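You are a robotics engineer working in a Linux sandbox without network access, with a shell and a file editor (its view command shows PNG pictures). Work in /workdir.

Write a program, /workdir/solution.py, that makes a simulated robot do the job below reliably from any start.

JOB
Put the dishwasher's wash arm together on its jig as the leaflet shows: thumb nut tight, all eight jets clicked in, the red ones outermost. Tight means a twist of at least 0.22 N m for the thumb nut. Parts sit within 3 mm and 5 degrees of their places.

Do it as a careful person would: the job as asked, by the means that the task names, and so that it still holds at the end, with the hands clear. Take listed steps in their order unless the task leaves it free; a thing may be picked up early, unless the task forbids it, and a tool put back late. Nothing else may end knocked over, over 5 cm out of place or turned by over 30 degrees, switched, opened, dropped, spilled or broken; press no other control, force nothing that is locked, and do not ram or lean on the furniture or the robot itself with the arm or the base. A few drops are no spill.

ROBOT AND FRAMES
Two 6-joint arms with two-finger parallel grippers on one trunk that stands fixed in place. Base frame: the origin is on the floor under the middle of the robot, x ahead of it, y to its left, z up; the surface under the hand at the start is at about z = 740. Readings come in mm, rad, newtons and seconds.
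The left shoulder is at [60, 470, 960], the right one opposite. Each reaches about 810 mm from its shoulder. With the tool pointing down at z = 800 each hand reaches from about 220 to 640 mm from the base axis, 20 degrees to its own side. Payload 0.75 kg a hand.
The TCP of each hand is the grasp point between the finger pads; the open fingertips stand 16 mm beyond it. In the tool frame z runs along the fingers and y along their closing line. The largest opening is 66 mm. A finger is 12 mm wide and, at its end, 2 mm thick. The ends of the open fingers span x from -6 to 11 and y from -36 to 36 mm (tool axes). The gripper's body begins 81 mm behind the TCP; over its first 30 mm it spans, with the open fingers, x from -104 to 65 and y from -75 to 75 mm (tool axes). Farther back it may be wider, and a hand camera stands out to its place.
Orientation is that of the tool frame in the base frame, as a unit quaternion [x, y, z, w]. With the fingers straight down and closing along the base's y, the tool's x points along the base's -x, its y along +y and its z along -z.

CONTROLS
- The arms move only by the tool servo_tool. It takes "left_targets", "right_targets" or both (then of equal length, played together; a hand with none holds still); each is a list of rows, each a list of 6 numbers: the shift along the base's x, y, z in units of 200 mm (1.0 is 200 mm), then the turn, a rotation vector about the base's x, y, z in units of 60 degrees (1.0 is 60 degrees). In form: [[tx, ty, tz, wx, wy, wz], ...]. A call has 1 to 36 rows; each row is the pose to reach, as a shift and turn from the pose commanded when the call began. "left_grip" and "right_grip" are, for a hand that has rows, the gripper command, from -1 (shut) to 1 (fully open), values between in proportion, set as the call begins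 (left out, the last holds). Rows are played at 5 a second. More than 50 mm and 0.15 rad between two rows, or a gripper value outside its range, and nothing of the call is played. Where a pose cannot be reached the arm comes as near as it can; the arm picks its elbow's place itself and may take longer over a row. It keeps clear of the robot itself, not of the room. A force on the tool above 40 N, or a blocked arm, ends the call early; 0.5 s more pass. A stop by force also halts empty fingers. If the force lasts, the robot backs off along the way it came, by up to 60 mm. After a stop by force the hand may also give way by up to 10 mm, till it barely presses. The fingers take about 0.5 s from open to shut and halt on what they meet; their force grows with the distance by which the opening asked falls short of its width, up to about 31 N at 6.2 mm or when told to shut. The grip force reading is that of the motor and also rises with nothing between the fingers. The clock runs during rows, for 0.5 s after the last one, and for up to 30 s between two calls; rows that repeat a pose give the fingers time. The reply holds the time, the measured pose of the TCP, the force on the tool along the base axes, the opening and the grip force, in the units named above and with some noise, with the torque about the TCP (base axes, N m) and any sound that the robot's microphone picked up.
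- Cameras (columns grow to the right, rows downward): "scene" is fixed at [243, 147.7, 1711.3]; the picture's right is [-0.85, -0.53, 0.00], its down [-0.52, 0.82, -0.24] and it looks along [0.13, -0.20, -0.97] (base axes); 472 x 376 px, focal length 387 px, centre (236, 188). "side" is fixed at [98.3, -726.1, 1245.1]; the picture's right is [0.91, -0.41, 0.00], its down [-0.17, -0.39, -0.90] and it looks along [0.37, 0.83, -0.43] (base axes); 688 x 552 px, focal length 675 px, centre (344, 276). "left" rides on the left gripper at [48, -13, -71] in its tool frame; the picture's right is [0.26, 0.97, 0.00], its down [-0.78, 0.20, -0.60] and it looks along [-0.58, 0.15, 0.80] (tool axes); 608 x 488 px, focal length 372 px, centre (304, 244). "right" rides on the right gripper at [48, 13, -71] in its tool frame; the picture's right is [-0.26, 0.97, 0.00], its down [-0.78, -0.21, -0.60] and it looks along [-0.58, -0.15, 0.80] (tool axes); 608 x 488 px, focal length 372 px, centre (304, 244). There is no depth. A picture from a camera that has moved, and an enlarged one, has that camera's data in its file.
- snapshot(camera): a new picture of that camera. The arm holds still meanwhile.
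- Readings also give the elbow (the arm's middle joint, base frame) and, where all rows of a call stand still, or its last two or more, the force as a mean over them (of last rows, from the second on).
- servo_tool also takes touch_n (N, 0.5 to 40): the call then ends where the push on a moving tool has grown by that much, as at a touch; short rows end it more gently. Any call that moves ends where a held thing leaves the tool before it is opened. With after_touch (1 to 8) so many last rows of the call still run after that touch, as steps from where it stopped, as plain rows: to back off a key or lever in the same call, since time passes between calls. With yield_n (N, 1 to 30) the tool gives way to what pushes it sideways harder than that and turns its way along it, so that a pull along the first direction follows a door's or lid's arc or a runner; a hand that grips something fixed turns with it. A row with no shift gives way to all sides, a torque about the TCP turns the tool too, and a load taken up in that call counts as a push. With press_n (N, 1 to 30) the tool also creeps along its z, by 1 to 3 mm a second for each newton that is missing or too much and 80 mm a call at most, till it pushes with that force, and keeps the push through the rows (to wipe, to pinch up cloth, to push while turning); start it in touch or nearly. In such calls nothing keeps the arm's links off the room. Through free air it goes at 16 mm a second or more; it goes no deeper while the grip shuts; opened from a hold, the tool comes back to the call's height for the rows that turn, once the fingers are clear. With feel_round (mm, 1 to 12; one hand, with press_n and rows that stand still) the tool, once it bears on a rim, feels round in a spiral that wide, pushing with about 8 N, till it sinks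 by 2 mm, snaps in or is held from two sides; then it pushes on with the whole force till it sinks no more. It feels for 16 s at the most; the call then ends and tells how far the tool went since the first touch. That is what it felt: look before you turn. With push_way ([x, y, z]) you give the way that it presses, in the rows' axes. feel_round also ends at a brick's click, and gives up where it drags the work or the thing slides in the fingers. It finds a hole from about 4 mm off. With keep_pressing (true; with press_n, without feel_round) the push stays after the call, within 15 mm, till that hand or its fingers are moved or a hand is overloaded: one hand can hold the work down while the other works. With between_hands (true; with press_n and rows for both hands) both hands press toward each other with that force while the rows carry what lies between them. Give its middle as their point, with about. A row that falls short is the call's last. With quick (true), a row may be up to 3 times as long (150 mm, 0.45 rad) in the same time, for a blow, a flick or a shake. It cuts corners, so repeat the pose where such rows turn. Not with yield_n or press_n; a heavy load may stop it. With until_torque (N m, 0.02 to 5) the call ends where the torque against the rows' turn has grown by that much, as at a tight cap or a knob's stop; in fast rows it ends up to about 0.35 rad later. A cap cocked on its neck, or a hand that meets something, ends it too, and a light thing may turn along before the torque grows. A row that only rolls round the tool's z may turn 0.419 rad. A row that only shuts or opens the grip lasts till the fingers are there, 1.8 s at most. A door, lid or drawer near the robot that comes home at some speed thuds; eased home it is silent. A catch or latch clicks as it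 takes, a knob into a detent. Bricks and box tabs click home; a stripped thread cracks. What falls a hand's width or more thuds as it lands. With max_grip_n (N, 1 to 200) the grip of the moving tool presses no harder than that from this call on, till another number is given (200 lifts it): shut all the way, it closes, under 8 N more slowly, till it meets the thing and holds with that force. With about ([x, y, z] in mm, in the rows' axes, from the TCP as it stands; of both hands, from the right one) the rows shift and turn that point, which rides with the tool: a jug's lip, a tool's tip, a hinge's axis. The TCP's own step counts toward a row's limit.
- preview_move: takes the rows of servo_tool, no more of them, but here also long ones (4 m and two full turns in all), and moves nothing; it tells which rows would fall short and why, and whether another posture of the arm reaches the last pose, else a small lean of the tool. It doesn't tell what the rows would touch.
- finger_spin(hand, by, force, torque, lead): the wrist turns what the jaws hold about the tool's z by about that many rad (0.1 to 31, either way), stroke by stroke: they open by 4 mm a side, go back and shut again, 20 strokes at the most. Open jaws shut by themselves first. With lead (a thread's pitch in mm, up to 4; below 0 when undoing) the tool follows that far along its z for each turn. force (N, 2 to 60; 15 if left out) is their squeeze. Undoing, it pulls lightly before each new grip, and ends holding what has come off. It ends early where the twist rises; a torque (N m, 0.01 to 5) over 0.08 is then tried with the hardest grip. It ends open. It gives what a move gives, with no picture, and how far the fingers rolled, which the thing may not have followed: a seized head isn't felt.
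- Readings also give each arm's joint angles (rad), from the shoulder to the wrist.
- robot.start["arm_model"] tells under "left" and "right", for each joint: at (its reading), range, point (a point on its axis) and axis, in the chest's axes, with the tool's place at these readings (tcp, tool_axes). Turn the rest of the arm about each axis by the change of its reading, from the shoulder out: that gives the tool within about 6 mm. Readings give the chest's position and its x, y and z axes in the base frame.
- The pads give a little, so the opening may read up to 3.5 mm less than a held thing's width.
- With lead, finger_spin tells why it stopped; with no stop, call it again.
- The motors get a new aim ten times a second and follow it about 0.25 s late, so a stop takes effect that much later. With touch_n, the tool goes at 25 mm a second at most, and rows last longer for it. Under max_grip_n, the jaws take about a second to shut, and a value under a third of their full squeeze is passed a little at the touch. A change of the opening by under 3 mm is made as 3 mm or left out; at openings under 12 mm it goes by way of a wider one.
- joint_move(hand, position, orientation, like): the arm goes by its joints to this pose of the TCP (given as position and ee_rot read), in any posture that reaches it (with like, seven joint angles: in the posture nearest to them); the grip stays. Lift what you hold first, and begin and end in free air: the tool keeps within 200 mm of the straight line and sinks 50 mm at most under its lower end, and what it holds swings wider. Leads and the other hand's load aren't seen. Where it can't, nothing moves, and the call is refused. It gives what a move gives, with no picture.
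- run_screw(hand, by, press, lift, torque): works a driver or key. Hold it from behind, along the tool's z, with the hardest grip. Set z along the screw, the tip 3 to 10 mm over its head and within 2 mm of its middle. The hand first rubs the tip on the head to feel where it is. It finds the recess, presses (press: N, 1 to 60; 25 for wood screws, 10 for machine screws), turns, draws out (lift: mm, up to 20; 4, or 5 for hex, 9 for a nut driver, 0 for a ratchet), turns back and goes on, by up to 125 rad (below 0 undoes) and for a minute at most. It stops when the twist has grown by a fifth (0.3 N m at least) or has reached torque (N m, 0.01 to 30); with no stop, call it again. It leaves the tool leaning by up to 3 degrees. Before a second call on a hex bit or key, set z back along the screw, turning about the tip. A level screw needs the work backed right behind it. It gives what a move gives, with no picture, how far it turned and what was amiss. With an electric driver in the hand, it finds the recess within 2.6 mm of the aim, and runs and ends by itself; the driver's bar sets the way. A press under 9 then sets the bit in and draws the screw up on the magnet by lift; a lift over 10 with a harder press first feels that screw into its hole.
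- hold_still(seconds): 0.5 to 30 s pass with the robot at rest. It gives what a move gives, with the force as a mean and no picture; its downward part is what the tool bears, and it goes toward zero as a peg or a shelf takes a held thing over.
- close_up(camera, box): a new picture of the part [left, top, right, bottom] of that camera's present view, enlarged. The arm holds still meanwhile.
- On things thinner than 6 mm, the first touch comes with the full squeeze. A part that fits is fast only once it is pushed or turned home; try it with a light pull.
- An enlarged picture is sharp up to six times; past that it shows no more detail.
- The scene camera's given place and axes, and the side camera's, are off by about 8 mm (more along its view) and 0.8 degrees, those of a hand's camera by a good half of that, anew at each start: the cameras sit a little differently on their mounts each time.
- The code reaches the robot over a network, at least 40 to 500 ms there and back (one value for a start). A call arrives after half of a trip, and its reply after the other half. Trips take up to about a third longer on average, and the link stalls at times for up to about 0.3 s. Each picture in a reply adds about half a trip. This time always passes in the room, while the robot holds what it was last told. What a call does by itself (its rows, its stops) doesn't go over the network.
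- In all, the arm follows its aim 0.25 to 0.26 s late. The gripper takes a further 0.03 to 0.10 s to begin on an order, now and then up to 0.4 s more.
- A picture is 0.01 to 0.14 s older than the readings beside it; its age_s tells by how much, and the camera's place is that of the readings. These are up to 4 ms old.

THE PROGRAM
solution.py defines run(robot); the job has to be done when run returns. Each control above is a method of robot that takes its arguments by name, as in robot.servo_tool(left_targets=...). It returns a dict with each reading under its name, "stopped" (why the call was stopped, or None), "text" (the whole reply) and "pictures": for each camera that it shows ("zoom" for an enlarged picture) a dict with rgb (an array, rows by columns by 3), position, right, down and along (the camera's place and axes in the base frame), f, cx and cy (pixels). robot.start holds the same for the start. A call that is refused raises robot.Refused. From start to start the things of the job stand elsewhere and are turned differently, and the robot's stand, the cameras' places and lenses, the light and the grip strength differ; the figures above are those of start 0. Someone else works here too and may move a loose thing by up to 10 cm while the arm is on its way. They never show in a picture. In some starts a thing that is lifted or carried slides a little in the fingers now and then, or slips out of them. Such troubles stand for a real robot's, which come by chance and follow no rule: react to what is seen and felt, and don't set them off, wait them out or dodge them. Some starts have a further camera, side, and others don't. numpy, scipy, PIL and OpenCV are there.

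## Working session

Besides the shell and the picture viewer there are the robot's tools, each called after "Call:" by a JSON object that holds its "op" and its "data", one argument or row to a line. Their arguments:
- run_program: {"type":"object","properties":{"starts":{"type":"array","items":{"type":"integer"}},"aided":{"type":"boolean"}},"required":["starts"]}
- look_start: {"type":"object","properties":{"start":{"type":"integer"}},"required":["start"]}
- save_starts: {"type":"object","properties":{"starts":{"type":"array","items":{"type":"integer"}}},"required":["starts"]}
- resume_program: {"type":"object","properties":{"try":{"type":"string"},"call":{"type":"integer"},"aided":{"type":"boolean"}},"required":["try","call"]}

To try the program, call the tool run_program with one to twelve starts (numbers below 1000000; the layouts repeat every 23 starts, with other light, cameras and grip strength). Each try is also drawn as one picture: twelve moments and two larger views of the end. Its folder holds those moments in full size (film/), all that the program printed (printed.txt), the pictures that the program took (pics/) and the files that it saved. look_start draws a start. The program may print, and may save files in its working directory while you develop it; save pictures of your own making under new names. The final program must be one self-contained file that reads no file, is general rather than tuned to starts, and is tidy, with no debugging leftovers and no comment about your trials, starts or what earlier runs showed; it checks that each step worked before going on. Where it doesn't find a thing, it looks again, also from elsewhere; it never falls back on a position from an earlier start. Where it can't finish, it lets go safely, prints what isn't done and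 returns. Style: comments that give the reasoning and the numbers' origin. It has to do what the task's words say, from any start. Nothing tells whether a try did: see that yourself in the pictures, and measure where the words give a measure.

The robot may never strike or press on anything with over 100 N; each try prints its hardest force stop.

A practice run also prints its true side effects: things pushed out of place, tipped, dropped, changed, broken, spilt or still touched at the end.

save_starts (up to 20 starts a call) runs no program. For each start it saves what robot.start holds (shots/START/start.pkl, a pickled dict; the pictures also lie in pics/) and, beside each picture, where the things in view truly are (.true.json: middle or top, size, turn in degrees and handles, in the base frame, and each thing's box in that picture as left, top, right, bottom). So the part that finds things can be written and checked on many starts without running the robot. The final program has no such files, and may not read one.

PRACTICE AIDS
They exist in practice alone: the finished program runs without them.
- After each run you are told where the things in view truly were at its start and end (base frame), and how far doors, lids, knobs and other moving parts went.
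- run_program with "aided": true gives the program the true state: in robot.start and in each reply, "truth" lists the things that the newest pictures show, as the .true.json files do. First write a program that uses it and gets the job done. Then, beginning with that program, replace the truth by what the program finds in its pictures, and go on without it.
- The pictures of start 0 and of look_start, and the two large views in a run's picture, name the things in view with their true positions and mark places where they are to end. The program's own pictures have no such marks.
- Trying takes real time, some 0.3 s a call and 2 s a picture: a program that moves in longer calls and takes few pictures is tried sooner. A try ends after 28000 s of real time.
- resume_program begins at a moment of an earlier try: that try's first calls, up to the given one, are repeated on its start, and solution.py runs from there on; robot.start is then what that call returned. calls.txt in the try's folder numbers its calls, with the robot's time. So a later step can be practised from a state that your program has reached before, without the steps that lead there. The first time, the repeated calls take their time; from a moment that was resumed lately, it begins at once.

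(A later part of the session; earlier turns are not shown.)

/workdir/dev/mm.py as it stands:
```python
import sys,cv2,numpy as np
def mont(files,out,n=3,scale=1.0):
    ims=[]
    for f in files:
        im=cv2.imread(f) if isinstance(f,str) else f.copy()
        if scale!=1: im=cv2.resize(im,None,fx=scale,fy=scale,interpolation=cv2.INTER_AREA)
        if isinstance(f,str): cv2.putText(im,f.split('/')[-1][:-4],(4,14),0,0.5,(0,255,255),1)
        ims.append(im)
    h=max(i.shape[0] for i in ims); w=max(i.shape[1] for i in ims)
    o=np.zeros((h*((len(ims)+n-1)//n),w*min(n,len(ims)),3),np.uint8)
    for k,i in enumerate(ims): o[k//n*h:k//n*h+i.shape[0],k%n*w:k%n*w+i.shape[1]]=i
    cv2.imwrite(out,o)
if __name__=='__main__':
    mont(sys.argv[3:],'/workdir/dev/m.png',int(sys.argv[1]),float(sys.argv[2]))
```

```bash
cd /workdir; cat src/p6_bench.py src/p7_plan.py
```

```text
# ---------------------------------------------------------------- the map of the bench

class Bench:
    """Where everything is. The first survey sets the frame; the arms are calibrated against it."""

    def __init__(self, robot):
        self.robot, self.things, self.scene_camera, self.area = robot, [], None, AREA
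        self.failures = []                 # tool poses at which something went wrong
        self.doubted = []                  # places at which a thing seemed to be missing

    def all(self, *kinds, fitted=None):
        return [t for t in self.things if t.kind in kinds and fitted in (None, t.fitted)]

    def one(self, kind):
        if not self.all(kind):
            raise Trouble(f"the {kind} isn't in sight")
        return self.all(kind)[0]

    def doubt(self, thing):
        """Whether this is the first time that the thing seems to be missing from that place."""
        self.doubted.append(thing.p)
        return all(np.linalg.norm(p - thing.p) > 5 for p in self.doubted[:-1])

    def freedom(self, thing, shift):
        """Likely errors of a thing's place in the map, for fit; None for what can't have moved."""
        if thing.kind == "jig":
            return None
        if thing.kind in JETS and not thing.fitted:
            return jet_freedom(thing, shift)
        if thing.kind in JETS:
            return loose(0.2, 0, 0.01, shift)
        if thing.kind in ROUND:
            return loose(shift, 0, 0.02, 0.4)
        return loose(shift, shift / 150, 0.002, 0.3)

    def survey(self, likely=(), view=None):
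        """Finds all loose things anew with the scene camera. The arms have to be out of its way.

        likely lists (kind, goals, rises) to try first: up on the jig a thing shows beside its true place."""
        view = view or mosaic(self.robot, "scene", self.area)
        first = self.scene_camera is None
        if first:
            mat = find_patch(view, "mat", AREA, 0)
            if not mat:
                raise Trouble("the mat isn't in sight")
            fit({view: [mat]}, {mat: loose(3, 0.01)}, (4, 3) + FINE)
            # Parts lie on the mat or close by; beyond it stand the leaflet and the next station.
            corners = apply(mat.T, mat.shape.corners)
            self.area = np.column_stack([corners.min(0)[:2] - [40, 40], corners.max(0)[:2] + [45, 190]])
            self.things = [mat]
        else:
            view.T = self.scene_camera
        before = self.things
        self.things = [t for t in before if t.fitted or t.kind in ("mat", "jig")]
        self.things += filter(None, [find_patch(view, "tray", self.area + [[-60, 0], [0, 120]], 20)])
        for kind, goals, rises in likely:
            self.things += filter(None, [self.find_in_place(view, kind, goals, rises)])
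        self.search(view, before)
        if first:
            # The known sizes and the level bench correct the camera's height and tilt, and so the map's scale.
            free = {t: jet_freedom(t, 20) if t.kind in JETS else loose(20, 0.03) for t in self.things}
            fit({view: self.things}, {**free, (view,): np.diag([8, 8, 15, 0.014, 0.014, 0.014])})
            self.scene_camera = view.T

    def search(self, view, before=(), masks=()):
        """Adds to the map what it lacks and the view shows; before are places worth trying first."""
        for kind in SEARCHES:
            for old in [t for t in before if t.kind == kind and not self.all(kind)]:
                if fit({view: [old]}, {old: self.freedom(old, 1)}, FINE, self.things, masks)[0][old][0] > 0.7:
                    self.things.append(old)
            if not self.all(kind):
                self.things += filter(None, [find_thing(view, kind, self.area, self.things, masks)])
        for kind, count in JETS.items():
            self.things += find_jets(view, kind, self.area, self.things, masks)[:count - len(self.all(kind))]

    def find_in_place(self, view, kind, goals, rises, masks=()):
        """A thing of this kind that sits in one of these places, or is stuck so far over it; else None."""
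        best, best_score, mask = None, 0.55, colour_mask(view, kind)
        for thing in (Thing(kind, shifted(goal, rise * UP)) for rise in rises for goal in goals):
            share, count = fit({view: [thing]}, {thing: loose(0.4, 0.004, 0.015, 1.5)}, (4,) + FINE, self.things, masks)[0][thing]
            share *= min(1, colour_share(view, thing, mask, masks)[0] / 0.5)
            if count > 15 and share > best_score:
                best, best_score = thing, share
            if best_score > 0.72:
                break
        log('in place', kind, best_score, best and best.p - goals[0][:3, 3], best and angle_between(best.axis, UP) / DEG, view=view, things=[best] if best else [], masks=masks)
        return best

    def look(self, arm, focus=None):
        """Takes a picture with the hand's camera, learns from it where the hand truly is, and, with a
        thing in focus, where that thing is. Returns the view and each thing's support in it."""
        view, q, expected = arm.view(), arm.q, arm.T
        masks, nominal = arm.masks(), view.T
        things = [t for t in self.things if t is not arm.held]
        poses, results = {t: t.T for t in things}, []
        for attempt in range(3):
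            basis = np.linalg.cholesky(arm.calibration.doubt(q))
            basis[:3] += np.cross(basis[3:].T, nominal[:3, 3] - expected[:3, 3]).T
            # How far, as an angle at the camera, the bench may be from where it is expected in the picture.
            depth = nominal[2, 3] - TABLE + 50
            unsure = np.linalg.norm(basis[3:]) + np.linalg.norm(basis[:3]) / depth
            view.T = nominal
            starts = [nominal] if unsure < 0.03 else rough_camera_poses(view, things, masks, min(2 * unsure, 0.2))
            if results and unsure > 0.1:
                # Near things alone may agree under a wrong pose: swing the best one so far round them.
                best = max(results, key=lambda r: r[0])[1]
                starts = [turned_about(best, apply(best, depth * UP), s * attempt * 0.04 * best[:3, k])
                          for s in (-1, 1) for k in range(3)]
            for view.T in starts or [nominal]:
                free = {t: self.freedom(t, 2.0 if t is focus else 0.2 if t.fitted else 0.7) for t in things}
                free = {(view,): basis, **{t: b for t, b in free.items() if b is not None}}
                support, doubts = fit({view: things}, free, FINE if unsure < 0.008 else WIDE, masks=masks)
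                share, count = np.array(list(support.values())).T
                results.append(((share * count).sum() / (count.sum() + 20), view.T, doubts[view, ], support,
                                {t: t.T for t in things}))
                for t in things:
                    t.T = poses[t]
            score, view.T, doubt, support, seen = max(results, key=lambda r: r[0])
            log('look', arm.hand, 'unsure %.3f score %.2f' % (unsure, score), step_between(expected, view.T @ inverse(arm.mount)) * [1, 1, 1, 57, 57, 57], view=view, things=[t.moved(seen[t]) for t in things] if seen else [], masks=masks)
            if score > (0.5 if unsure < 0.1 else 0.6):
                break
            if unsure < 0.03 and sum(n for t, (_, n) in support.items() if t is not focus) < 90:
                view.T = nominal           # too little of the bench is in view to learn from
                return view, support
            arm.calibration.loosen(0.15 * (attempt + 1))
        else:
            raise Trouble(f"the {arm.hand} hand's picture doesn't match the map")
        actual = view.T @ inverse(arm.mount)
        shift = np.eye(6)
        shift[:3, 3:] = np.cross(np.eye(3), actual[:3, 3] - view.T[:3, 3]).T
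        arm.calibration.learn(q, step_between(expected, actual), shift @ doubt @ shift.T)
        if focus:
            focus.T = seen[focus]
        return view, support

    # --- room for the hand

    def clearance(self, T, gap, skip=(), held=None, reach=0.0, standin=None):
        """Least distance (mm) between the hand at T and everything else; its body counts 6 mm larger.

        held are further points in the tool frame, standin a further thing; up to x = reach there is room."""
        finger = FINGER_SKIN + [0, gap / 2, 0]
        parts = [finger, finger * [1, -1, 1], BODY_SKIN] + ([] if held is None else [held])
        points = apply(T, np.vstack(parts))
        extra = np.repeat([0, 0, 6, 0][:len(parts)], [len(p) for p in parts])
        height = points[:, 2] - TABLE
        (_, far), (_, left) = self.area
        # A fingertip may brush the bench. The leaflet leans back from the mat's far edge by over 15 degrees;
        # the next station's parts are under 180 mm high.
        room = np.minimum.reduce([3 * height - 2 * extra, max(far - 45, reach) + 0.27 * height - points[:, 0],
                                  np.maximum(left - 20 - points[:, 1], height - 180)])
        least = (room - extra).min()
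        low = height < 140
        points, extra = points[low], extra[low]
        for thing in [t for t in self.things if t not in skip and t.kind != "mat"] + ([standin] if standin else []):
            local = apply(inverse(thing.T), points)
            near = ((local > thing.shape.low - 25) & (local < thing.shape.high + 25)).all(1)
            if near.any():
                least = min(least, (thing.distance(points[near]) - extra[near]).min())
        return least


# ---------------------------------------------------------------- choosing how to hold and where to go

class Hold:
    """A way to hold a thing: the tool's z and y and the point between the fingers, in the thing's frame.

    The fingers' inner faces converge, so they grip with their ends; these reach depth past the point."""

    def __init__(self, point, depth, z, y, width, cost, final=True):
        R = axes_along(z, y)
        self.in_hand = inverse(pose(point - R @ [FINGER_X, 0, 16 - depth], R))
        self.width, self.cost = width, cost
        self.final = final                 # the thing can be fitted in this hold

    def become(self, in_hand):
        """This hold, as it has turned out."""
        hold = copy.copy(self)
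        hold.in_hand = in_hand
        return hold


def holds(kind):
    def slanted(lean):
        return np.array([np.sin(lean * DEG), 0, -np.cos(lean * DEG)])

    if kind in JETS:
        # A lying jet taken at 45 degrees from its tip's side stands upright once the hand leans 45 degrees
        # the other way. The other holds only serve to lay it out for that: round the head, or end to end.
        return ([Hold(2 * UP, 2.5, slanted(45), -Y_AXIS, 2 * JET_RADIUS, 0.0)]
                + [Hold(0 * UP, 3, slanted(lean), s * Y_AXIS, 2 * JET_RADIUS, abs(lean - 90) / 90, False)
                   for lean in range(45, 136, 15) for s in (-1, 1)]
                + [Hold(-2.5 * UP, 3, X_AXIS, s * UP, JET_TIP - JET_END, 2.0, False) for s in (-1, 1)])
    height, width = {"bush": (19, 18), "thrust ring": (7.5, 32), "thumb nut": (13.5, 34), "wash arm": (25, 31.6)}[kind]
    turns = [turn(a * DEG * UP) for a in (range(0, 180, 15) if kind == "wash arm" else [0])]
    return [Hold(height * UP, 3 - lean / 30, R @ slanted(lean), s * R @ Y_AXIS, width, (lean / 35) ** 2)
            for lean in range(0, 56, 5) for s in (-1, 1) for R in turns]


def alike(kind):
    """The turns about its own z that leave a thing as it is."""
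    return np.array([pose(R=turn(a * DEG * UP)) for a in range(0, 360, 180 if kind == "wash arm" else 15)])


class Stand:
    """Where a thing is taken or set down: its pose T, the tool's pose and the opening to come or go with."""

    def __init__(self, cost=np.inf, T=None, tool=None, gap=None):
        self.cost, self.T, self.tool, self.gap = cost, T, tool, gap


def back_off(tool):
    """The pose from which the hand's camera has a close view of what the fingers are about to meet."""
    return shifted(tool, 22 * UP - 20 * tool[:3, 2])


def lookout(arm, tool, point):
    """A pose farther back, from which the camera looks down on the point and sees its surroundings."""
    z = tool[:3, 2]
    # With the camera on the lower side of a leaning hand the view is nearly level: straighten up for it.
    pitch = unit(np.cross(z, -UP)) * max(0, -0.7 * tool[2, 0])
    for share in (1, 0.7, 0.4):
        T = turned_about(shifted(tool, 22 * UP - 55 * z), point, share * pitch)
        if arm.kinematics.slack(arm.joints_for(T)) > 0.03:
            return T
    return shifted(back_off(tool), 15 * UP - 15 * z)


def best_stand(bench, arm, hold, thing, T, limit, near=None):
    """The best way for this arm to have the thing at pose T in this hold, if it costs under limit.

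    near is a tool pose from which it shouldn't turn far."""
    poses = T @ alike(thing.kind)
    tools = poses @ inverse(hold.in_hand)

    def strain(q):
        # Near a joint's end there is no room for corrections; a rolled forearm yields to the side.
        slack = arm.kinematics.slack(q)
        return np.where(slack > 0.03, 0.3 / (np.abs(slack) + 0.05) + 0.1 * q[..., 3] ** 2, np.inf)

    # All turns are rated at once with one calibration offset; those worth a closer look get their own.
    q = arm.kinematics.joints(tools)
    rough = tools.copy()
    rough[:, :3, 3] -= arm.calibration.error(q[arm.kinematics.slack(q).argmax()])[:3]
    extra = 6 * tools[:, 2, 1] ** 2             # a level closing line grips most evenly
    if near is not None:
        extra = extra + 3 * (3 - np.einsum("nij,ij->n", tools[:, :3, :3], near[:3, :3]))
    for failed in bench.failures:              # what went wrong once is better tried another way
        extra = extra + 1.5 * (np.linalg.norm(tools[:, :3] - failed[:3], axis=1) < [0.35, 0.35, 0.35, 12]).all(1)
    costs = strain(arm.kinematics.joints(rough)) + extra
    best, reach = Stand(limit), T[0, 3] + 25
    for i in np.argsort(costs):
        if costs[i] >= best.cost:
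            break
        q = arm.joints_for(tools[i])
        costs[i] = strain(q) + extra[i] + 12 / max(arm.kinematics.deck_room(q), 1e-3) ** 1.2
        if costs[i] >= best.cost:
            continue
        for side in (7, 4.5, 2.5):
            room = bench.clearance(tools[i], hold.width + 2 * side, [thing], reach=reach, standin=thing.moved(poses[i]))
            cost = costs[i] + 3 / max(room, 1e-3) ** 1.5
            if cost < best.cost and min(bench.clearance(way, hold.width + 2 * side, [thing], reach=reach) - 2
                                        for way in (shifted(tools[i], 12 * UP), back_off(tools[i]))) > min(room, 0) - 1:
                best = Stand(cost, poses[i], tools[i], hold.width + 2 * side)
            if room > side - 1.5 or room < -6:
                break
    return best if best.T is not None else Stand()


class Plan:
    def __init__(self, arm, thing, hold, pick, place):
        self.arm, self.thing, self.hold, self.pick, self.place = arm, thing, hold, pick, place
        self.cost = hold.cost + pick.cost + place.cost


def best_plan(bench, arms, things, places, final, limit, charges=None):
    """The cheapest way to bring one of the things (all of a kind) to one of the poses, or None.

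    charges are further costs, one for each of the places."""
    best = None
    for hold in sorted(holds(things[0].kind), key=lambda h: h.cost):
        for arm in arms if hold.final or not final else ():
            room = (best.cost if best else limit) - hold.cost
            pick, thing = min(((best_stand(bench, arm, hold, t, t.T, room), t) for t in things), key=lambda p: p[0].cost)
            place = Stand(room - pick.cost)
            for T, charge in zip(places, charges or [0] * len(places)) if pick.T is not None else ():
                stand = best_stand(bench, arm, hold, thing, T, place.cost - charge)
                stand.cost += charge
                place = min(place, stand, key=lambda s: s.cost)
            if place.T is not None:
                best = Plan(arm, thing, hold, pick, place)
    return best


def free_spots(bench, thing, also=()):
    """Points on the mat with room round them, the roomiest and nearest to both shoulders first."""
    mat = bench.one("mat")
    points = apply(mat.T, [[x, y, 0] for x in range(-220, 221, 20) for y in range(-150, 151, 20)])
    room = np.min([t.distance(points + z * UP) for t in [*bench.things, *also] for z in (3, 45)
                   if t is not thing and t is not mat], axis=0)
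    worth = np.minimum(room, 60) - 0.08 * np.hypot(points[:, 0] - 330, points[:, 1])
    spots = []
    for i in np.argsort(-worth):
        if room[i] > 28 and all(np.linalg.norm(points[i] - s) > 45 for s in spots):
            spots.append(points[i])
    return spots[:8]


def resting_poses(arms, thing, spot):
    """Ways for the thing to rest at this spot; a jet points about at one of the shoulders."""
    if thing.kind not in JETS:
        return [pose(spot)]
    return [lying(thing.kind, spot + JET_RADIUS * UP, np.arctan2(*(arm.kinematics.shoulder - spot)[1::-1]) + aside).T
            for arm in arms for aside in (-0.6, 0, 0.6)]


def restaging_plan(bench, arms, things, goals, later):
    """A plan to lay one of the things where it can be taken well for a goal, once the bench is as in later.

    Its cost counts the onward plan's, too. At a higher charge any roomy spot will do as a first stage."""
    thing, places, charges = things[0], [], []
    now = thing.T
    for spot in free_spots(bench, thing, later.things):
        for thing.T in resting_poses(arms, thing, spot):
            onward = best_plan(later, arms, [thing], goals, True, GOOD)
            if onward or min(np.linalg.norm(t.p - spot) for t in things[1:] + [thing.moved(now)]) > 60:
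                places.append(thing.T)
                charges.append(onward.cost if onward else GOOD + 2)
        thing.T = now
    order = np.argsort(charges)
    return best_plan(bench, arms, things, [places[i] for i in order], False, 2 * BEARABLE, [charges[i] for i in order])


GOOD, BEARABLE = 4.5, 14.0             # costs of plans: one to take as it is, the worst to take at all
```

```bash
cd /workdir; cat src/p8_moves.py; cat dev/devhook.py dev/full.py dev/lib.py dev/T dev/S dev/L
```

```text
# ---------------------------------------------------------------- taking, carrying and setting down

class Hands:
    """The two arms at the bench. One works at a time; the other rests folded in front of the trunk."""

    def __init__(self, robot):
        self.bench = Bench(robot)
        self.arms = [Arm(robot, hand) for hand in ("left", "right")]

    def way(self, arm, T=None, q=None):
        """Joint angles up from here, across with room to spare and down to pose T (or on to the angles q)."""
        held = apply(arm.in_hand, arm.held.shape.skin(8)) if arm.held else None
        here = arm.T
        for height in (60, 100, 130, 170, 220):
            up, over = (shifted(P, max(TABLE + height - P[2, 3], 0) * UP) for P in (here, here if T is None else T))
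            path = arm.line(here, up, 25) if up[2, 3] > here[2, 3] else [arm.q]
            across = arm.sweep(path[-1], arm.nearest_joints(over) if q is None else q)
            spare = 12 + 2 * np.sqrt(np.trace(arm.calibration.doubt(across[-1])[:3, :3]))
            if not self.bench.things or all(
                    self.bench.clearance(arm.pose_at(c), arm.gap, [arm.held], held, max(up[0, 3], over[0, 3]) + 40)
                    > min(spare, 0.2 * height) and arm.kinematics.deck_room(c) > 0 for c in across):
                break
        return path + across + (arm.line(over, T, 20) if T is not None and over[2, 3] > T[2, 3] else [])

    def park(self, arm):
        if not arm.parked:
            bearing = -1.5 if arm.hand == "left" else 1.5
            arm.follow(self.way(arm, q=np.array([bearing, -0.1, 1.6, 0, 1.64, 0])))
            arm.parked = True

    def travel(self, arm, T):
        for other in self.arms:
            if other is not arm:
                self.park(other)
        arm.parked = False
        if np.sqrt(np.trace(arm.calibration.doubt(arm.joints_for(T))[:3, :3])) > 3 and T[2, 3] < TABLE + 120:
            arm.follow(self.way(arm, shifted(T, (TABLE + 120 - T[2, 3]) * UP)))
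            self.bench.look(arm)
        arm.follow(self.way(arm, T))

    def survey(self, likely=()):
        for arm in self.arms:
            self.park(arm)
        self.bench.survey(likely)

    def outlooks(self, arm, point):
        """Poses that look toward a point from three sides, from high enough for an arm that is still 30 mm off."""
        shoulder = arm.kinematics.shoulder
        bearing, far = np.arctan2(*(point - shoulder)[1::-1]), np.hypot(*(point - shoulder)[:2])
        place = np.r_[shoulder[:2], TABLE] + min(far - 40, 560) * heading(bearing)
        for height, lean, aside, roll in ((220, 20, 0, 0), (160, 35, 30, 60), (160, 35, -30, -60)):
            z = np.sin(lean * DEG) * heading(bearing + aside * DEG) - np.cos(lean * DEG) * UP
            yield pose(place + height * UP, axes_along(z, heading(bearing + (aside + 90) * DEG)) @ turn(roll * DEG * UP))

    def calibrate(self, arm):
        for T in self.outlooks(arm, self.bench.one("jig").p):
            self.travel(arm, T)
            if not arm.mount_known:
                arm.find_mount()
            self.bench.look(arm)
        arm.calibrated = True

    def locate(self, arm, thing):
        """Looks down on a thing that is about to be taken, and at whether the rest is still as mapped."""
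        view, support = self.bench.look(arm, thing)
        share, count = support.pop(thing)
        log('locate', thing.kind, share, count, [(t.kind, round(s, 2), n) for t, (s, n) in support.items() if s < 0.45 and n > 15])
        for other, (agreeing, shown) in support.items():
            if agreeing < 0.2 and shown > 40 and not other.fitted and self.bench.doubt(other):
                raise Trouble(f"the {other.kind} has been moved")
        if thing.kind in JETS:
            # From afar a jet may have been taken the wrong way round, and it may have rolled since.
            others, masks = [t for t in self.bench.things if t is not thing], arm.masks()
            guesses = [thing.moved(thing.T), thing.moved(thing.T @ pose(-3 * UP, turn(np.pi * Y_AXIS)))]
            if share < 0.7 or best_jet(view, guesses, colour_mask(view, thing.kind), others, masks) is not guesses[0]:
                found = find_jets(view, thing.kind, np.column_stack([thing.p[:2] - 70, thing.p[:2] + 70]), others, masks)
                if not found:
                    raise Trouble(f"a {thing.kind} isn't where it was")
                log('refound', [step_between(thing.T, t.T)[:3] for t in found], angle_between(thing.axis, found[0].axis) / DEG, view=view, things=found, masks=masks)
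                thing.T = min(found, key=lambda t: np.linalg.norm(t.p - thing.p)).T
        elif share < 0.55 or count < 15:
            raise Trouble(f"the {thing.kind} isn't where it was")

    def see_held(self, arm, view=None):
        """Finds how the thing sits in the fingers, which may have let it slide or swing, or lost it."""
        thing, view = arm.held, view or arm.view()
        if not arm.holds():
            raise Trouble(f"the {thing.kind} isn't in the fingers")
        view.T, fingers = arm.mount, [Thing("fingers", pose(), finger_shape(arm.gap + 1))]
        pivot, results = np.array([FINGER_X, 0, 14]), []
        for swing in (0, 12, -12, 25, -25):
            guess = thing.moved(turned_about(arm.in_hand, pivot, swing * DEG * Y_AXIS))
            turns = np.diag([0.03, 0.1, 0.03])
            basis = np.block([[np.diag([2, 0.4, 2]), np.cross(turns, guess.p - pivot).T], [np.zeros((3, 3)), turns]])
            results.append((fit({view: [guess]}, {guess: basis}, WIDE, masks=fingers)[0][guess][0], guess.T))
            if results[-1][0] > 0.75:
                break
        share, T = max(results, key=lambda r: r[0])
        log('held', thing.kind, [round(r[0], 2) for r in results], step_between(arm.in_hand, T) * [1, 1, 1, 57, 57, 57], view=view, things=[thing.moved(T)], masks=fingers)
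        if share < 0.45:
            raise Trouble(f"the {thing.kind} isn't seen in the fingers")
        arm.in_hand = T

    def pick(self, plan, lift=30):
        arm, thing, hold, stand = plan.arm, plan.thing, plan.hold, plan.pick

        def anew():
            better = best_stand(self.bench, arm, hold, thing, thing.T, max(2 * plan.pick.cost + 1, GOOD), stand.tool)
            if better.T is None:
                self.bench.failures.append(stand.tool)
                raise Rethink(f"the {thing.kind} can't be taken as it lies")
            return better

        arm.grip(stand.gap, wait=1)
        self.travel(arm, lookout(arm, stand.tool, thing.p))
        self.locate(arm, thing)
        stand = anew()
        arm.move(back_off(stand.tool), 18)
        share, count = self.bench.look(arm, thing)[1][thing]
        log('close', share, count)
        if share < 0.5:
            raise Rethink(f"the {thing.kind} isn't where it was")
        stand = anew()
        if abs(arm.gap - stand.gap) > 2:
            arm.grip(stand.gap)
        arm.move(shifted(stand.tool, 14 * UP))
        arm.reach(stand.tool)
        arm.grip(0)
        log('gripped', arm.gap, arm.reading('grasp_force'))
        arm.held, arm.hold = thing, hold
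        # Closing centres the thing between the fingers.
        arm.in_hand = inverse(arm.T) @ stand.T
        arm.in_hand[1, 3] = hold.in_hand[1, 3]
        if lift:
            arm.move(shifted(stand.tool, lift * UP), 8)
        self.see_held(arm)

    def let_go(self, arm, gap):
        """Opens, notes where the thing is and lifts the fingers off it."""
        arm.held.T, arm.held, here = arm.T @ arm.in_hand, None, arm.T
        if gap > arm.hold.width + 6:
            arm.grip(arm.hold.width + 2)       # barely open, the fingers keep a jet from rolling off
        arm.grip(gap, wait=2)
        arm.move(shifted(here, 30 * UP), 8)

    def stand_for_held(self, arm, places, near=None):
        """The best of the places for the held thing as it now sits in the fingers."""
        best = Stand(BEARABLE)
        for T in places:
            best = min(best, best_stand(self.bench, arm, arm.hold.become(arm.in_hand), arm.held, T, best.cost, near),
                       key=lambda stand: stand.cost)
        if best.T is None:
            raise Trouble(f"the {arm.held.kind} has shifted too far in the fingers")
        return best

    def set_down(self, arm, places, near=None):
        """Lays the held thing down at one of the places."""
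        thing, stand = arm.held, self.stand_for_held(arm, places, near)
        self.travel(arm, shifted(stand.tool, 16 * UP))
        self.see_held(arm, self.bench.look(arm)[0])
        stand = self.stand_for_held(arm, [stand.T], stand.tool)
        arm.reach(stand.tool, 1.2)
        self.let_go(arm, stand.gap)
        thing.T = pose(np.r_[thing.p[:2], stand.T[2, 3]], stand.T[:3, :3])

    def put_aside(self, arm):
        """Gets the hand free without letting anything fall."""
        if arm.holds():
            thing = arm.held
            spots = [] if thing.kind == "wash arm" else free_spots(self.bench, thing)
            try:
                self.set_down(arm, [T for spot in spots for T in resting_poses(self.arms, thing, spot)] + [thing.T])
            except Trouble:
                if arm.holds():
                    # It sits askew in the fingers: bring it as near to the mat as the hand can go.
                    tool = pose(np.r_[(spots + [thing.p])[0][:2] - (arm.T @ arm.in_hand - arm.T)[:2, 3], TABLE], arm.T[:3, :3])
                    while self.bench.clearance(tool, arm.gap, [thing], apply(arm.in_hand, thing.shape.corners)) < 3:
                        tool = shifted(tool, UP)
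                    self.travel(arm, tool)
        arm.grip(arm.gap + 12)
        arm.held = None
import pickle, time, os, traceback
np.set_printoptions(precision=2,suppress=True,linewidth=200)
def dump(name,obj): pickle.dump(obj,open(name+'.pkl','wb'))
def vdict(v): return dict(rgb=v.rgb,f=v.f,cx=v.centre[0]+.5,cy=v.centre[1]+.5,position=v.given[:3,3],right=v.given[:3,0],down=v.given[:3,1],along=v.given[:3,2],T=v.T)
_n=[0]; _t0=time.time()
def log(*a,view=None,things=(),masks=()):
    tag=''
    if view is not None:
        _n[0]+=1; tag='#%03d'%_n[0]; os.makedirs('o',exist_ok=True)
        im=(255*(view.rgb[:,:,::-1]/255.)**.7).astype(np.uint8).copy()
        for ts,ms,col in((things,masks,(255,0,255)),(masks[:1],(),(0,255,255))):
            for t in ts:
                E=visible_edges(view,t,things,ms,spacing=6)
                for u,v in view.project(apply(t.T,E[:,:3])): cv2.circle(im,(int(u*16),int(v*16)),10,col,-1,cv2.LINE_AA,4)
        cv2.putText(im,tag+' '+str(a[0]),(4,16),0,.6,(0,255,0),1); cv2.imwrite('o/%03d.jpg'%_n[0],im,[1,92])
    with open('log.txt','a') as f: print('%4.0f'%(time.time()-_t0),tag,*[('%.2f'%x if isinstance(x,float) else [round(float(y),2) for y in x] if isinstance(x,list) and x and isinstance(x[0],float) else x) for x in a],file=f)
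def desc(p):
    if not p: return 'NONE'
    f=lambda s:'%.1f l%d g%d'%(s.cost,angle_between(s.tool[:3,2],-UP)/DEG,s.gap-p.hold.width)
    return '%s %s %s[%.1f: %s > %s]'%(p.thing.kind,p.thing.p.round(),p.arm.hand[0],p.cost,f(p.pick),f(p.place))
class Proxy:
    """counts calls, records them for analysis"""
    def __init__(s,r,start=None,n=0): s.r=r; s.start=start or r.start; s.Refused=r.Refused; s.n=n; s.clock=0
    def __getattr__(s,k):
        if k.startswith('__') or k=='r': raise AttributeError(k)
        f=getattr(s.r,k)
        def g(**kw):
            s.n+=1; _P[0]=s; rep=f(**kw); s.clock=rep.get('clock',s.clock)
            t=[l for l in rep['text'].splitlines() if not l.startswith(('clock','left_','right_','chest')) and 'joints allow' not in l and 'stops so far' not in l]
            if t and k not in('snapshot','close_up'): log('   TEXT',k,' | '.join(t)[:300])
            return rep
        return g
    def __getstate__(s): return dict(start={k:v for k,v in s.start.items()},n=s.n,clock=s.clock)
    def __setstate__(s,d): s.__dict__.update(d)
_P=[None]
def _plain(o,memo):
    if id(o) in memo: return memo[id(o)]
    if isinstance(o,Shape): return ('@shape',[k for k,v in SHAPES.items() if v is o][0])
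    if type(o).__name__ in('Proxy','Thing','Bench','Arm','Hands','Job','Kinematics','Calibration','Plan','Hold','Stand'):
        d={}; memo[id(o)]=r=['@obj',type(o).__name__,d]
        d.update({k:_plain(v,memo) for k,v in o.__dict__.items() if k not in('r','Refused')}); return r
    if isinstance(o,list): return [_plain(v,memo) for v in o]
    if isinstance(o,dict): return {k:_plain(v,memo) for k,v in o.items() if k!='pictures' or 'arm_model' in o}
    return o
def _back(o,memo,robot):
    if isinstance(o,tuple) and o and isinstance(o[0],str) and o[0]=='@shape': return SHAPES[o[1]]
    if isinstance(o,list) and o and isinstance(o[0],str) and o[0]=='@obj':
        if id(o) not in memo:
            x=memo[id(o)]=object.__new__(globals()[o[1]]); x.__dict__.update({k:_back(v,memo,robot) for k,v in o[2].items()})
            if o[1]=='Proxy': x.r=robot; x.Refused=robot.Refused; _P[0]=x
        return memo[id(o)]
    if isinstance(o,list): return [_back(v,memo,robot) for v in o]
    if isinstance(o,dict): return {k:_back(v,memo,robot) for k,v in o.items()}
    return o
def checkpoint(name,*objs):
    n=_P[0].n; dump('cp%d'%n,_plain(list(objs),{})); log('CHECKPOINT',name,'call',n,'clock',_P[0].clock)
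def restore(robot,path):
    o=_back(pickle.load(open(path,'rb')),{},robot); H=o[0]
    for k in('failures','doubted'): H.bench.__dict__.setdefault(k,[])
    for a in H.arms:
        for k,v in dict(calibrated=True,snapped=False,hold=None).items(): a.__dict__.setdefault(k,v)
    return o
def state(arm,goal=None,tool=False):
    T=arm.T@arm.in_hand if arm.held and not tool else arm.T
    with open('forces.txt','a') as f: print(arm.hand[0],*np.r_[arm.q,arm.lead,arm.reading('wrist_force'),arm.reading('moment')].round(5),file=f)
    s='' if goal is None else 'off %s tilt %.1f'%(T[:3,3]-goal[:3,3],angle_between(T[:3,2],goal[:3,2])/DEG)
    return '%s F %s M %s lead %s'%(s,np.array(arm.reading('wrist_force')),np.array(arm.reading('moment')),(arm.lead*1000).round())
def run(robot):
    H=Job(Proxy(robot))
    try: H.work()
    except Exception: log('CRASH',traceback.format_exc()); print(traceback.format_exc())
    print('open',[s[0] for s in H.open_steps()],'clock',H.bench.robot.clock)
import glob, sys, pickle, json, time
sys.path.insert(0,'/workdir/dev')
for _f in sorted(glob.glob('/workdir/src/p[1-9]*.py')): exec(compile(open(_f).read(),_f,'exec'))
from mm import mont
np.set_printoptions(precision=2,suppress=True,linewidth=200)
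def overlay(view,things,masks=(),up=1,gamma=.75,col=(255,0,255),im=None):
    if im is None: im=cv2.resize((255*(view.rgb[:,:,::-1]/255.)**gamma).astype(np.uint8),None,fx=up,fy=up,interpolation=cv2.INTER_CUBIC).copy()
    for t in things:
        E=visible_edges(view,t,things,masks,spacing=5/up)
        for u,v in (view.project(apply(t.T,E[:,:3]))+.5)*up-.5: cv2.circle(im,(int(u*16),int(v*16)),12,col,-1,cv2.LINE_AA,4)
    return im
def readpose(r,h): return pose(r[h+'_position'],Rotation.from_quat(r[h+'_ee_rot']).as_matrix())
#!/bin/bash
# only troubles
for r in "$@"; do for d in /workdir/runs/$r*; do echo "== $d $(grep -c detour $d/log.txt) detours, $(grep -c 'heard: snap' $d/log.txt) snaps"; grep -E 'TROUBLE|CRASH|Error|TEXT' $d/log.txt | grep -v 'heard: snap$\|torque grew' | sed 's/  */ /g; s/TEXT servo_tool //; s/TROUBLE //' | cut -c1-150; done; done
#!/bin/bash
# short log: only plans and troubles
for r in "$@"; do for d in /workdir/runs/$r*; do echo "== $d"; grep -E 'TROUBLE|CRASH|Error|TEXT|plan|detour|refound|in place|stroke' $d/log.txt | grep -v ' look \| mount \|heard: snap$' | sed 's/  */ /g; s/\[ /[/g; s/ \]/]/g; s/CHECKPOINT //; s/TEXT servo_tool //; s/\. / /g; s/\.\]/]/g' | cut -c1-130; done; done
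#!/bin/bash
# show a log tersely: dev/L run [from [to]]
f=$(ls -d /workdir/runs/$1* | tail -1)/log.txt
grep -v 'joints allow' $f | sed 's/  */ /g; s/\[ /[/g; s/ \]/]/g' | sed -n "${2:-1},${3:-\$}p" | cut -c1-200
```

```bash
cd /workdir; cat src/p9_job.py
```

```text
# ---------------------------------------------------------------- the assembly

# For each part on the spindle: its height on the jig, and the height at which it first meets a close fit
# (the spindle's top; for the wash arm, the top of the bush).
STACK = {"bush": (HUB_TOP, SPINDLE_TOP), "wash arm": (HUB_TOP + FLANGE, HUB_TOP + 34),
         "thrust ring": (HUB_TOP + FLANGE + ARM_HEIGHT, SPINDLE_TOP),
         "thumb nut": (HUB_TOP + FLANGE + ARM_HEIGHT + RING_HEIGHT, SPINDLE_TOP)}
HOLES = {"blue jet": BLUE_HOLES, "red jet": RED_HOLES}
PITCH, THREAD = 1.5, 9.3               # the nut sinks 1.5 mm a turn, 9.3 mm from where it first rests
TWIST = 0.35                           # N m as read: the 0.22 asked for, 0.05 of joint friction, and a margin


class Job(Hands):
    cleared = tight = False

    def goals(self, kind):
        """The places that are still to be filled with this kind."""
        if kind in STACK:
            return [self.bench.one("jig").T @ pose(STACK[kind][0] * UP)]
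        bar = self.bench.one("wash arm")
        level = bar.T if bar.fitted else self.goals("wash arm")[0]
        places = [level @ pose([x, 0, BAR - JET_SHOULDER]) for x in HOLES[kind]]
        return [T for T in places if all(np.linalg.norm(t.p - T[:3, 3]) > 15 for t in self.bench.all(*JETS, fitted=True))]

    def rises(self, kind):
        """Heights over its goal at which a thing may have come to rest, the right one first."""
        if kind in JETS:
            return [0, 3.5, 7]
        return np.r_[THREAD * (kind == "thumb nut"), np.arange(3, SPINDLE_TOP - STACK[kind][0], 3)]

    def loose_things(self, kind):
        """The things of this kind that aren't fitted yet. If the map has none, the hands' cameras search:
        first the jig, into which a thing may have slid, then the bench all round it."""
        bench, middle = self.bench, self.bench.one("jig").p
        for shift in ([0, 0, 0], [0, 130, 0], [0, -130, 0], [-130, 110, 0], [-130, -110, 0], [0, 260, 0], [0, -260, 0]):
            arm = min(self.arms, key=lambda a: np.linalg.norm(middle + shift - a.kinematics.shoulder))
            for T in self.outlooks(arm, middle + shift):
                if bench.all(kind, fitted=False):
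                    return bench.all(kind, fitted=False)
                arm.grip(60, wait=1)
                self.travel(arm, T)
                view = bench.look(arm)[0]
                bench.things += filter(None, [bench.find_in_place(view, kind, self.goals(kind), self.rises(kind), arm.masks())])
                bench.search(view, masks=arm.masks())
        raise Trouble(f"no loose {kind} is in sight")

    def relay(self, plan):
        log('detour', desc(plan))
        self.pick(plan)
        self.set_down(plan.arm, [plan.place.T], plan.place.tool)

    def fetch(self, kind):
        """Takes a loose thing of this kind in a hold that suits its place; returns the plan."""
        bench, goals, things = self.bench, self.goals(kind), self.loose_things(kind)
        for detours_left in (2, 1, 0):
            plan = best_plan(bench, self.arms, things, goals, True, BEARABLE)
            if kind == "wash arm" or not detours_left or plan and plan.cost < GOOD:
                break
            detour = restaging_plan(bench, self.arms, things, goals, bench)
            if not detour or plan and plan.cost < detour.cost:
                break
            self.relay(detour)
        if not plan:
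            raise Trouble(f"no {kind} can be taken as it lies")
        log('plan', desc(plan))
        self.pick(plan)
        return plan

    def clear_jig(self, kind):
        """Lays aside the parts that this one, once in its place, would make hard to take."""
        bench, later = self.bench, copy.copy(self.bench)
        bar = Thing(kind, self.goals(kind)[0])
        later.things = [t for t in bench.things if t.kind != kind] + [bar]
        for thing in bench.all(*JETS, "thrust ring", "thumb nut", fitted=False):
            if bar.distance(np.r_[thing.p[:2], bar.p[2] + 5]) < 40:
                plan = restaging_plan(bench, self.arms, [thing], self.goals(thing.kind), later)
                log('clear', desc(plan))
                if plan and not best_plan(later, self.arms, [thing], [plan.place.T], False, 2.8):
                    self.relay(plan)
        self.cleared = True

    # --- putting a thing into its fit

    def tool_for(self, arm, goal):
        """The tool pose that puts the held thing at goal; a round thing keeps its present turn."""
        now = arm.T @ arm.in_hand
        if arm.held.kind != "wash arm":
            goal = pose(goal[:3, 3], axes_along(goal[:3, 2], now[:3, 1]))
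        return goal @ inverse(arm.in_hand)

    def line_up(self, arm, stand, height):
        """Looks at the held thing and its goal in one picture, and brings it over the goal, never upward.

        Returns the stand, which is chosen anew if the thing has swung in the fingers."""
        for _ in range(4):
            self.see_held(arm, self.bench.look(arm)[0])
            miss = step_between(arm.T, shifted(self.tool_for(arm, stand.T), height * UP))
            log('line up', miss * [1, 1, 1, 57, 57, 57])
            if np.hypot(*miss[:2]) < 4 and np.linalg.norm(miss[3:]) < 0.04:
                return stand
            if angle_between(self.tool_for(arm, stand.T)[:3, 2], stand.tool[:3, 2]) > 4 * DEG:
                stand = self.stand_for_held(arm, [stand.T], stand.tool)
                self.travel(arm, shifted(stand.tool, max(height + 10, height - miss[2]) * UP))
            else:
                arm.move(shifted(self.tool_for(arm, stand.T), max(height, height - miss[2] - 6) * UP), 6)
        raise Trouble(f"the {arm.held.kind} doesn't line up with its place")

    def lower(self, arm, goal, entry, force, seated=-np.inf):
        """Lowers the held thing into its fit, which begins entry mm over the goal, and pushes it on (see press)."""
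        tool, on_rim = self.tool_for(arm, goal), 0
        for _ in range(60):
            height, push = arm.T[2, 3] - tool[2, 3], arm.reading("wrist_force")[2]
            aside = np.linalg.norm((arm.T - tool)[:2, 3])
            if height < entry - 2.2:
                return arm.press(tool, arm.in_hand[:3, 3], force, seated)
            if push > TOUCH and height < entry + 3:
                # It stands on the rim: slide to the middle, and then round it in growing circles.
                on_rim += 1
                if on_rim > 20:
                    break
                arm.steer(shifted(tool, 0.15 * max(on_rim - 3, 0) * heading(on_rim) + (height + (push - 6) / 2) * UP), 1)
            else:
                careful = 0.7 if aside > 0.8 + max(height - entry, 0) / 3 else 2 if height < entry + 7 else 4
                arm.steer(shifted(tool, -10 * UP), careful)
            log('lower', on_rim, state(arm, goal))
        raise Trouble(f"the {arm.held.kind} doesn't find its way in")

    def confirm(self, arm, thing, goal, rises):
        """Looks for a thing in its place, close under the hand, and corrects the map."""
        self.bench.things.remove(thing)
        seen = self.bench.find_in_place(arm.view(), thing.kind, [goal], rises, arm.masks())
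        if not seen:
            raise Trouble(f"the {thing.kind} isn't in its place")
        thing.T = seen.T
        self.bench.things.append(thing)

    def stack(self, kind):
        (level, rim), rises = STACK[kind], self.rises(kind)
        thing, goal = self.loose_things(kind)[0], self.goals(kind)[0]

        def seated():
            return np.linalg.norm(thing.p - goal[:3, 3] - rises[0] * UP) < 2.5

        if not seated():
            plan = best_plan(self.bench, self.arms, [thing], [goal], True, BEARABLE)
            if plan and np.linalg.norm((thing.T - goal)[:2, 3]) < 3 and thing.p[2] < TABLE + rim - 2:
                self.pick(plan, lift=0)        # it is stuck part of the way down
                arm, stand = plan.arm, plan.place
            else:
                plan = self.fetch(kind)
                arm, stand = plan.arm, self.stand_for_held(plan.arm, [plan.place.T], plan.place.tool)
                self.travel(arm, shifted(stand.tool, (SPINDLE_TOP - level + 20) * UP))
                checkpoint(kind + ' over', self, plan)
                stand = self.line_up(arm, stand, SPINDLE_TOP - level + 8)
                if rim < SPINDLE_TOP:
                    arm.move(shifted(self.tool_for(arm, stand.T), (rim - level + 14) * UP), 6)
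                    stand = self.line_up(arm, stand, rim - level + 8)
            goal, arm.snapped = stand.T, False
            # A part that wedges on the way slides on under about 13 N; at 18 N it would slide in the fingers.
            self.lower(arm, goal, rim - level, 18, rises[0] + 2)
            self.let_go(arm, stand.gap)
            self.confirm(arm, thing, goal, rises)
            if not seated():
                raise Rethink(f"the {kind} is stuck over its place")
        thing.T, thing.fitted = shifted(goal, rises[0] * UP), True

    # --- the thumb nut

    def nut_stroke(self, nut):
        """The arm, its first tool pose and the angle of the best stroke about the spindle.

        A hand that has to lean to reach the nut swings round it, and can do so only on the near side."""
        best, angles = (0, None, None, 0), np.arange(0, 720, 10) * DEG
        for hold in holds(nut.kind):
            tools = np.array([pose(nut.p, turn(-a * UP)) for a in angles]) @ inverse(hold.in_hand)
            for arm in self.arms:
                q = arm.kinematics.joints(tools)
                offset = pose(arm.calibration.error(q[arm.kinematics.slack(q).argmax()])[:3])
                if arm.kinematics.slack(arm.kinematics.joints(inverse(offset) @ tools)).max() < 0.03:
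                    continue
                q, run = np.tile([arm.joints_for(T) for T in tools[:36]], (2, 1)), 0
                for i, free in enumerate(arm.kinematics.slack(q) > 0.08):
                    run = (run + 1 if run and np.abs(q[i] - q[i - 1]).max() < 0.45 else 1) * free
                    run = min(run, 30)
                    if run - 6 * hold.cost > best[0]:
                        best = (run - 6 * hold.cost, arm, tools[i - run + 1], (run - 1.5) * 10 * DEG)
        if best[3] < 0.5:
            raise Trouble("the thumb nut is out of reach for turning")
        return best[1:]

    def twist_home(self, arm, axis):
        """Twists the gripped nut on in small steps; tells whether it bore TWIST, or what the fingers can give."""
        arm.grip(0, wait=2)
        rate = np.linalg.solve(arm.kinematics.jacobian(arm.q), np.r_[np.cross(-UP, arm.T[:3, 3] - axis), -UP])
        twists = []
        for _ in range(16):
            # The wrist gives about 12 N m for each rad, so a step adds 0.18 N m at most.
            arm.send([arm.q + arm.lead + 0.015 * rate] * 3)
            twists.append(-np.dot(arm.reading("moment"), arm.T[:3, 2]) / -arm.T[2, 2])
            log('ramp', twists[-1], state(arm))
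            if twists[-1] > TWIST or len(twists) > 5 and min(twists[-4:]) > TWIST - 0.06:
                return True
        return False

    def tighten(self, kind):
        nut = self.bench.one(kind)
        seat = self.goals(nut.kind)[0][:3, 3]
        arm, first, angle = self.nut_stroke(nut)
        log('stroke', arm.hand, angle, angle_between(first[:3, 2], -UP) / DEG)
        arm.grip(48, wait=1)
        self.travel(arm, shifted(first, 16 * UP))
        self.bench.look(arm)
        for _ in range(int(16 * np.pi / angle) + 8):
            arm.reach(first, 1.8)
            # 24 N slip at about 0.35 N m, which spares the thread when the nut lands at speed.
            arm.grip(0, 24, wait=2)
            log('gripped', arm.gap, arm.reading('grasp_force'), state(arm))
            path = [arm.nearest_joints(turned_about(first, seat, -a * UP)) for a in np.arange(0, angle, 0.13)]
            stop = arm.send(arm.filled([q - path[0] + arm.q + arm.lead for q in path[1:]]),
                            press_n=2.5, push_way=[0, 0, -1], until_torque=0.15)
            turned = (0.3 - turn_of(arm.T[:3, :3] @ first[:3, :3].T)[2]) % (2 * np.pi) - 0.3
            sunk = min(PITCH * turned / (2 * np.pi), nut.p[2] - seat[2]) * UP
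            nut.T, first = shifted(nut.T, -sunk), shifted(first, -sunk)
            log('turned', turned, nut.p - seat, step_between(turned_about(first, seat, -turned * UP), arm.T)[:3], state(arm))
            tight = stop and "torque" in stop and self.twist_home(arm, seat)
            arm.grip(48, wait=2)
            if tight:
                arm.move(shifted(arm.T, 25 * UP), 8)
                self.confirm(arm, nut, pose(seat), np.arange(0, 12, 3))
                if nut.p[2] > seat[2] + 2.5:
                    raise Trouble("the thumb nut binds before it is down")
                nut.T, self.tight = pose(seat), True
                return
            back = np.linspace(turned, 0, int(turned / 0.13) + 2)[1:]
            arm.follow([arm.nearest_joints(shifted(turned_about(first, seat, -a * UP), 4 * UP)) for a in back])
        raise Trouble("the thumb nut doesn't get tight")

    # --- the jets

    def plug(self, kind):
        """Brings a jet into a hole and pushes it as hard as the fingers' friction allows; returns the jet."""
        plan = self.fetch(kind)
        arm, jet = plan.arm, plan.thing
        stand = self.stand_for_held(arm, self.goals(kind), plan.place.tool)
        self.travel(arm, shifted(stand.tool, 28 * UP))
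        checkpoint(kind + ' over', self, plan)
        stand, arm.snapped = self.line_up(arm, stand, JET_SHOULDER - JET_END + 8), False
        self.lower(arm, stand.T, JET_SHOULDER - JET_END, 23)
        jet.fitted = arm.snapped
        self.let_go(arm, stand.gap)
        if jet.fitted:
            jet.T = stand.T
        else:
            self.confirm(arm, jet, stand.T, self.rises(kind))
        return jet

    def press_home(self, jet, goal):
        """Presses on the tip of a jet that stands in its hole, with the shut fingers."""
        hold = holds(jet.kind)[0]
        stand, arm = min(((best_stand(self.bench, a, hold, jet, jet.T, BEARABLE, a.T), a) for a in self.arms),
                         key=lambda option: option[0].cost)
        if stand.T is None:
            raise Trouble(f"a {jet.kind} is out of reach for pressing")
        # The hand leans, so the lower edge of the fingers' ends is what touches.
        edge = np.array([FINGER_X - 5, 0, 16])
        self.travel(arm, shifted(stand.tool, 32 * UP))
        self.confirm(arm, jet, goal, self.rises(jet.kind))
        arm.grip(0, wait=2)
        tool = shifted(stand.tool, jet.p + JET_TIP * UP - apply(stand.tool, edge))
        arm.snapped = False
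        arm.reach(shifted(tool, 1.5 * UP))
        # Such fits take 25 N at most; the robot stops by itself at 40.
        borne = arm.press(shifted(tool, min(goal[2, 3] - jet.p[2], 0) * UP), edge, 34)
        arm.move(shifted(arm.T, 25 * UP), 8)
        if not arm.snapped:
            arm.grip(40)
            self.confirm(arm, jet, goal, self.rises(jet.kind))
            if borne < 32 or jet.p[2] > goal[2, 3] + 0.5:
                raise Rethink(f"a {jet.kind} doesn't click in")
        jet.T, jet.fitted = goal, True

    def insert(self, kind):
        def hole_of(jet):
            return next((T for T in self.goals(kind) if np.linalg.norm((jet.p - T[:3, 3]) * [1, 1, 0.3]) < 4), None)

        jet = next((t for t in self.loose_things(kind) if hole_of(t) is not None), None) or self.plug(kind)
        if not jet.fitted:
            self.press_home(jet, hole_of(jet))

    # --- the whole job

    def open_steps(self):
        """What is still to do, in the leaflet's order."""
        steps = [] if self.cleared else [("clear the jig", self.clear_jig, "wash arm")]
        steps += [(f"put the {kind} on", self.stack, kind) for kind in STACK if not self.bench.all(kind, fitted=True)]
        steps += [] if self.tight else [("tighten the thumb nut", self.tighten, "thumb nut")]
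        return steps + [(f"click in a {kind}", self.insert, kind) for kind, count in JETS.items()
                        for _ in range(count - len(self.bench.all(kind, fitted=True)))]

    def take_stock(self):
        """Frees the hands, maps the bench anew and sees to it that both arms are calibrated."""
        for arm in self.arms:
            if not arm.parked:
                self.bench.failures.append(arm.T)
                self.put_aside(arm)
        kinds = JETS if self.bench.all("wash arm", fitted=True) else ["wash arm"] if self.bench.all("bush", fitted=True) else []
        self.survey([(kind, self.goals(kind), self.rises(kind)) for kind in kinds])
        for arm in self.arms:
            if not arm.calibrated:
                self.calibrate(arm)

    def work(self, astray=True, most=99):
        failures = 0
        while self.open_steps() and failures < 7 and most:
            name, step, kind = self.open_steps()[0]
            try:
                if astray:
                    self.take_stock()
                    checkpoint('stock', self)
                step(kind)
                failures, astray = 0, False
                most -= 1
                checkpoint('DONE ' + name, self)
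            except (Trouble, self.bench.robot.Refused) as trouble:
                log('TROUBLE', name, trouble)
                failures += 1
                astray = not isinstance(trouble, Rethink) or failures > 2
        for arm in self.arms:
            self.put_aside(arm)
            self.park(arm)
```

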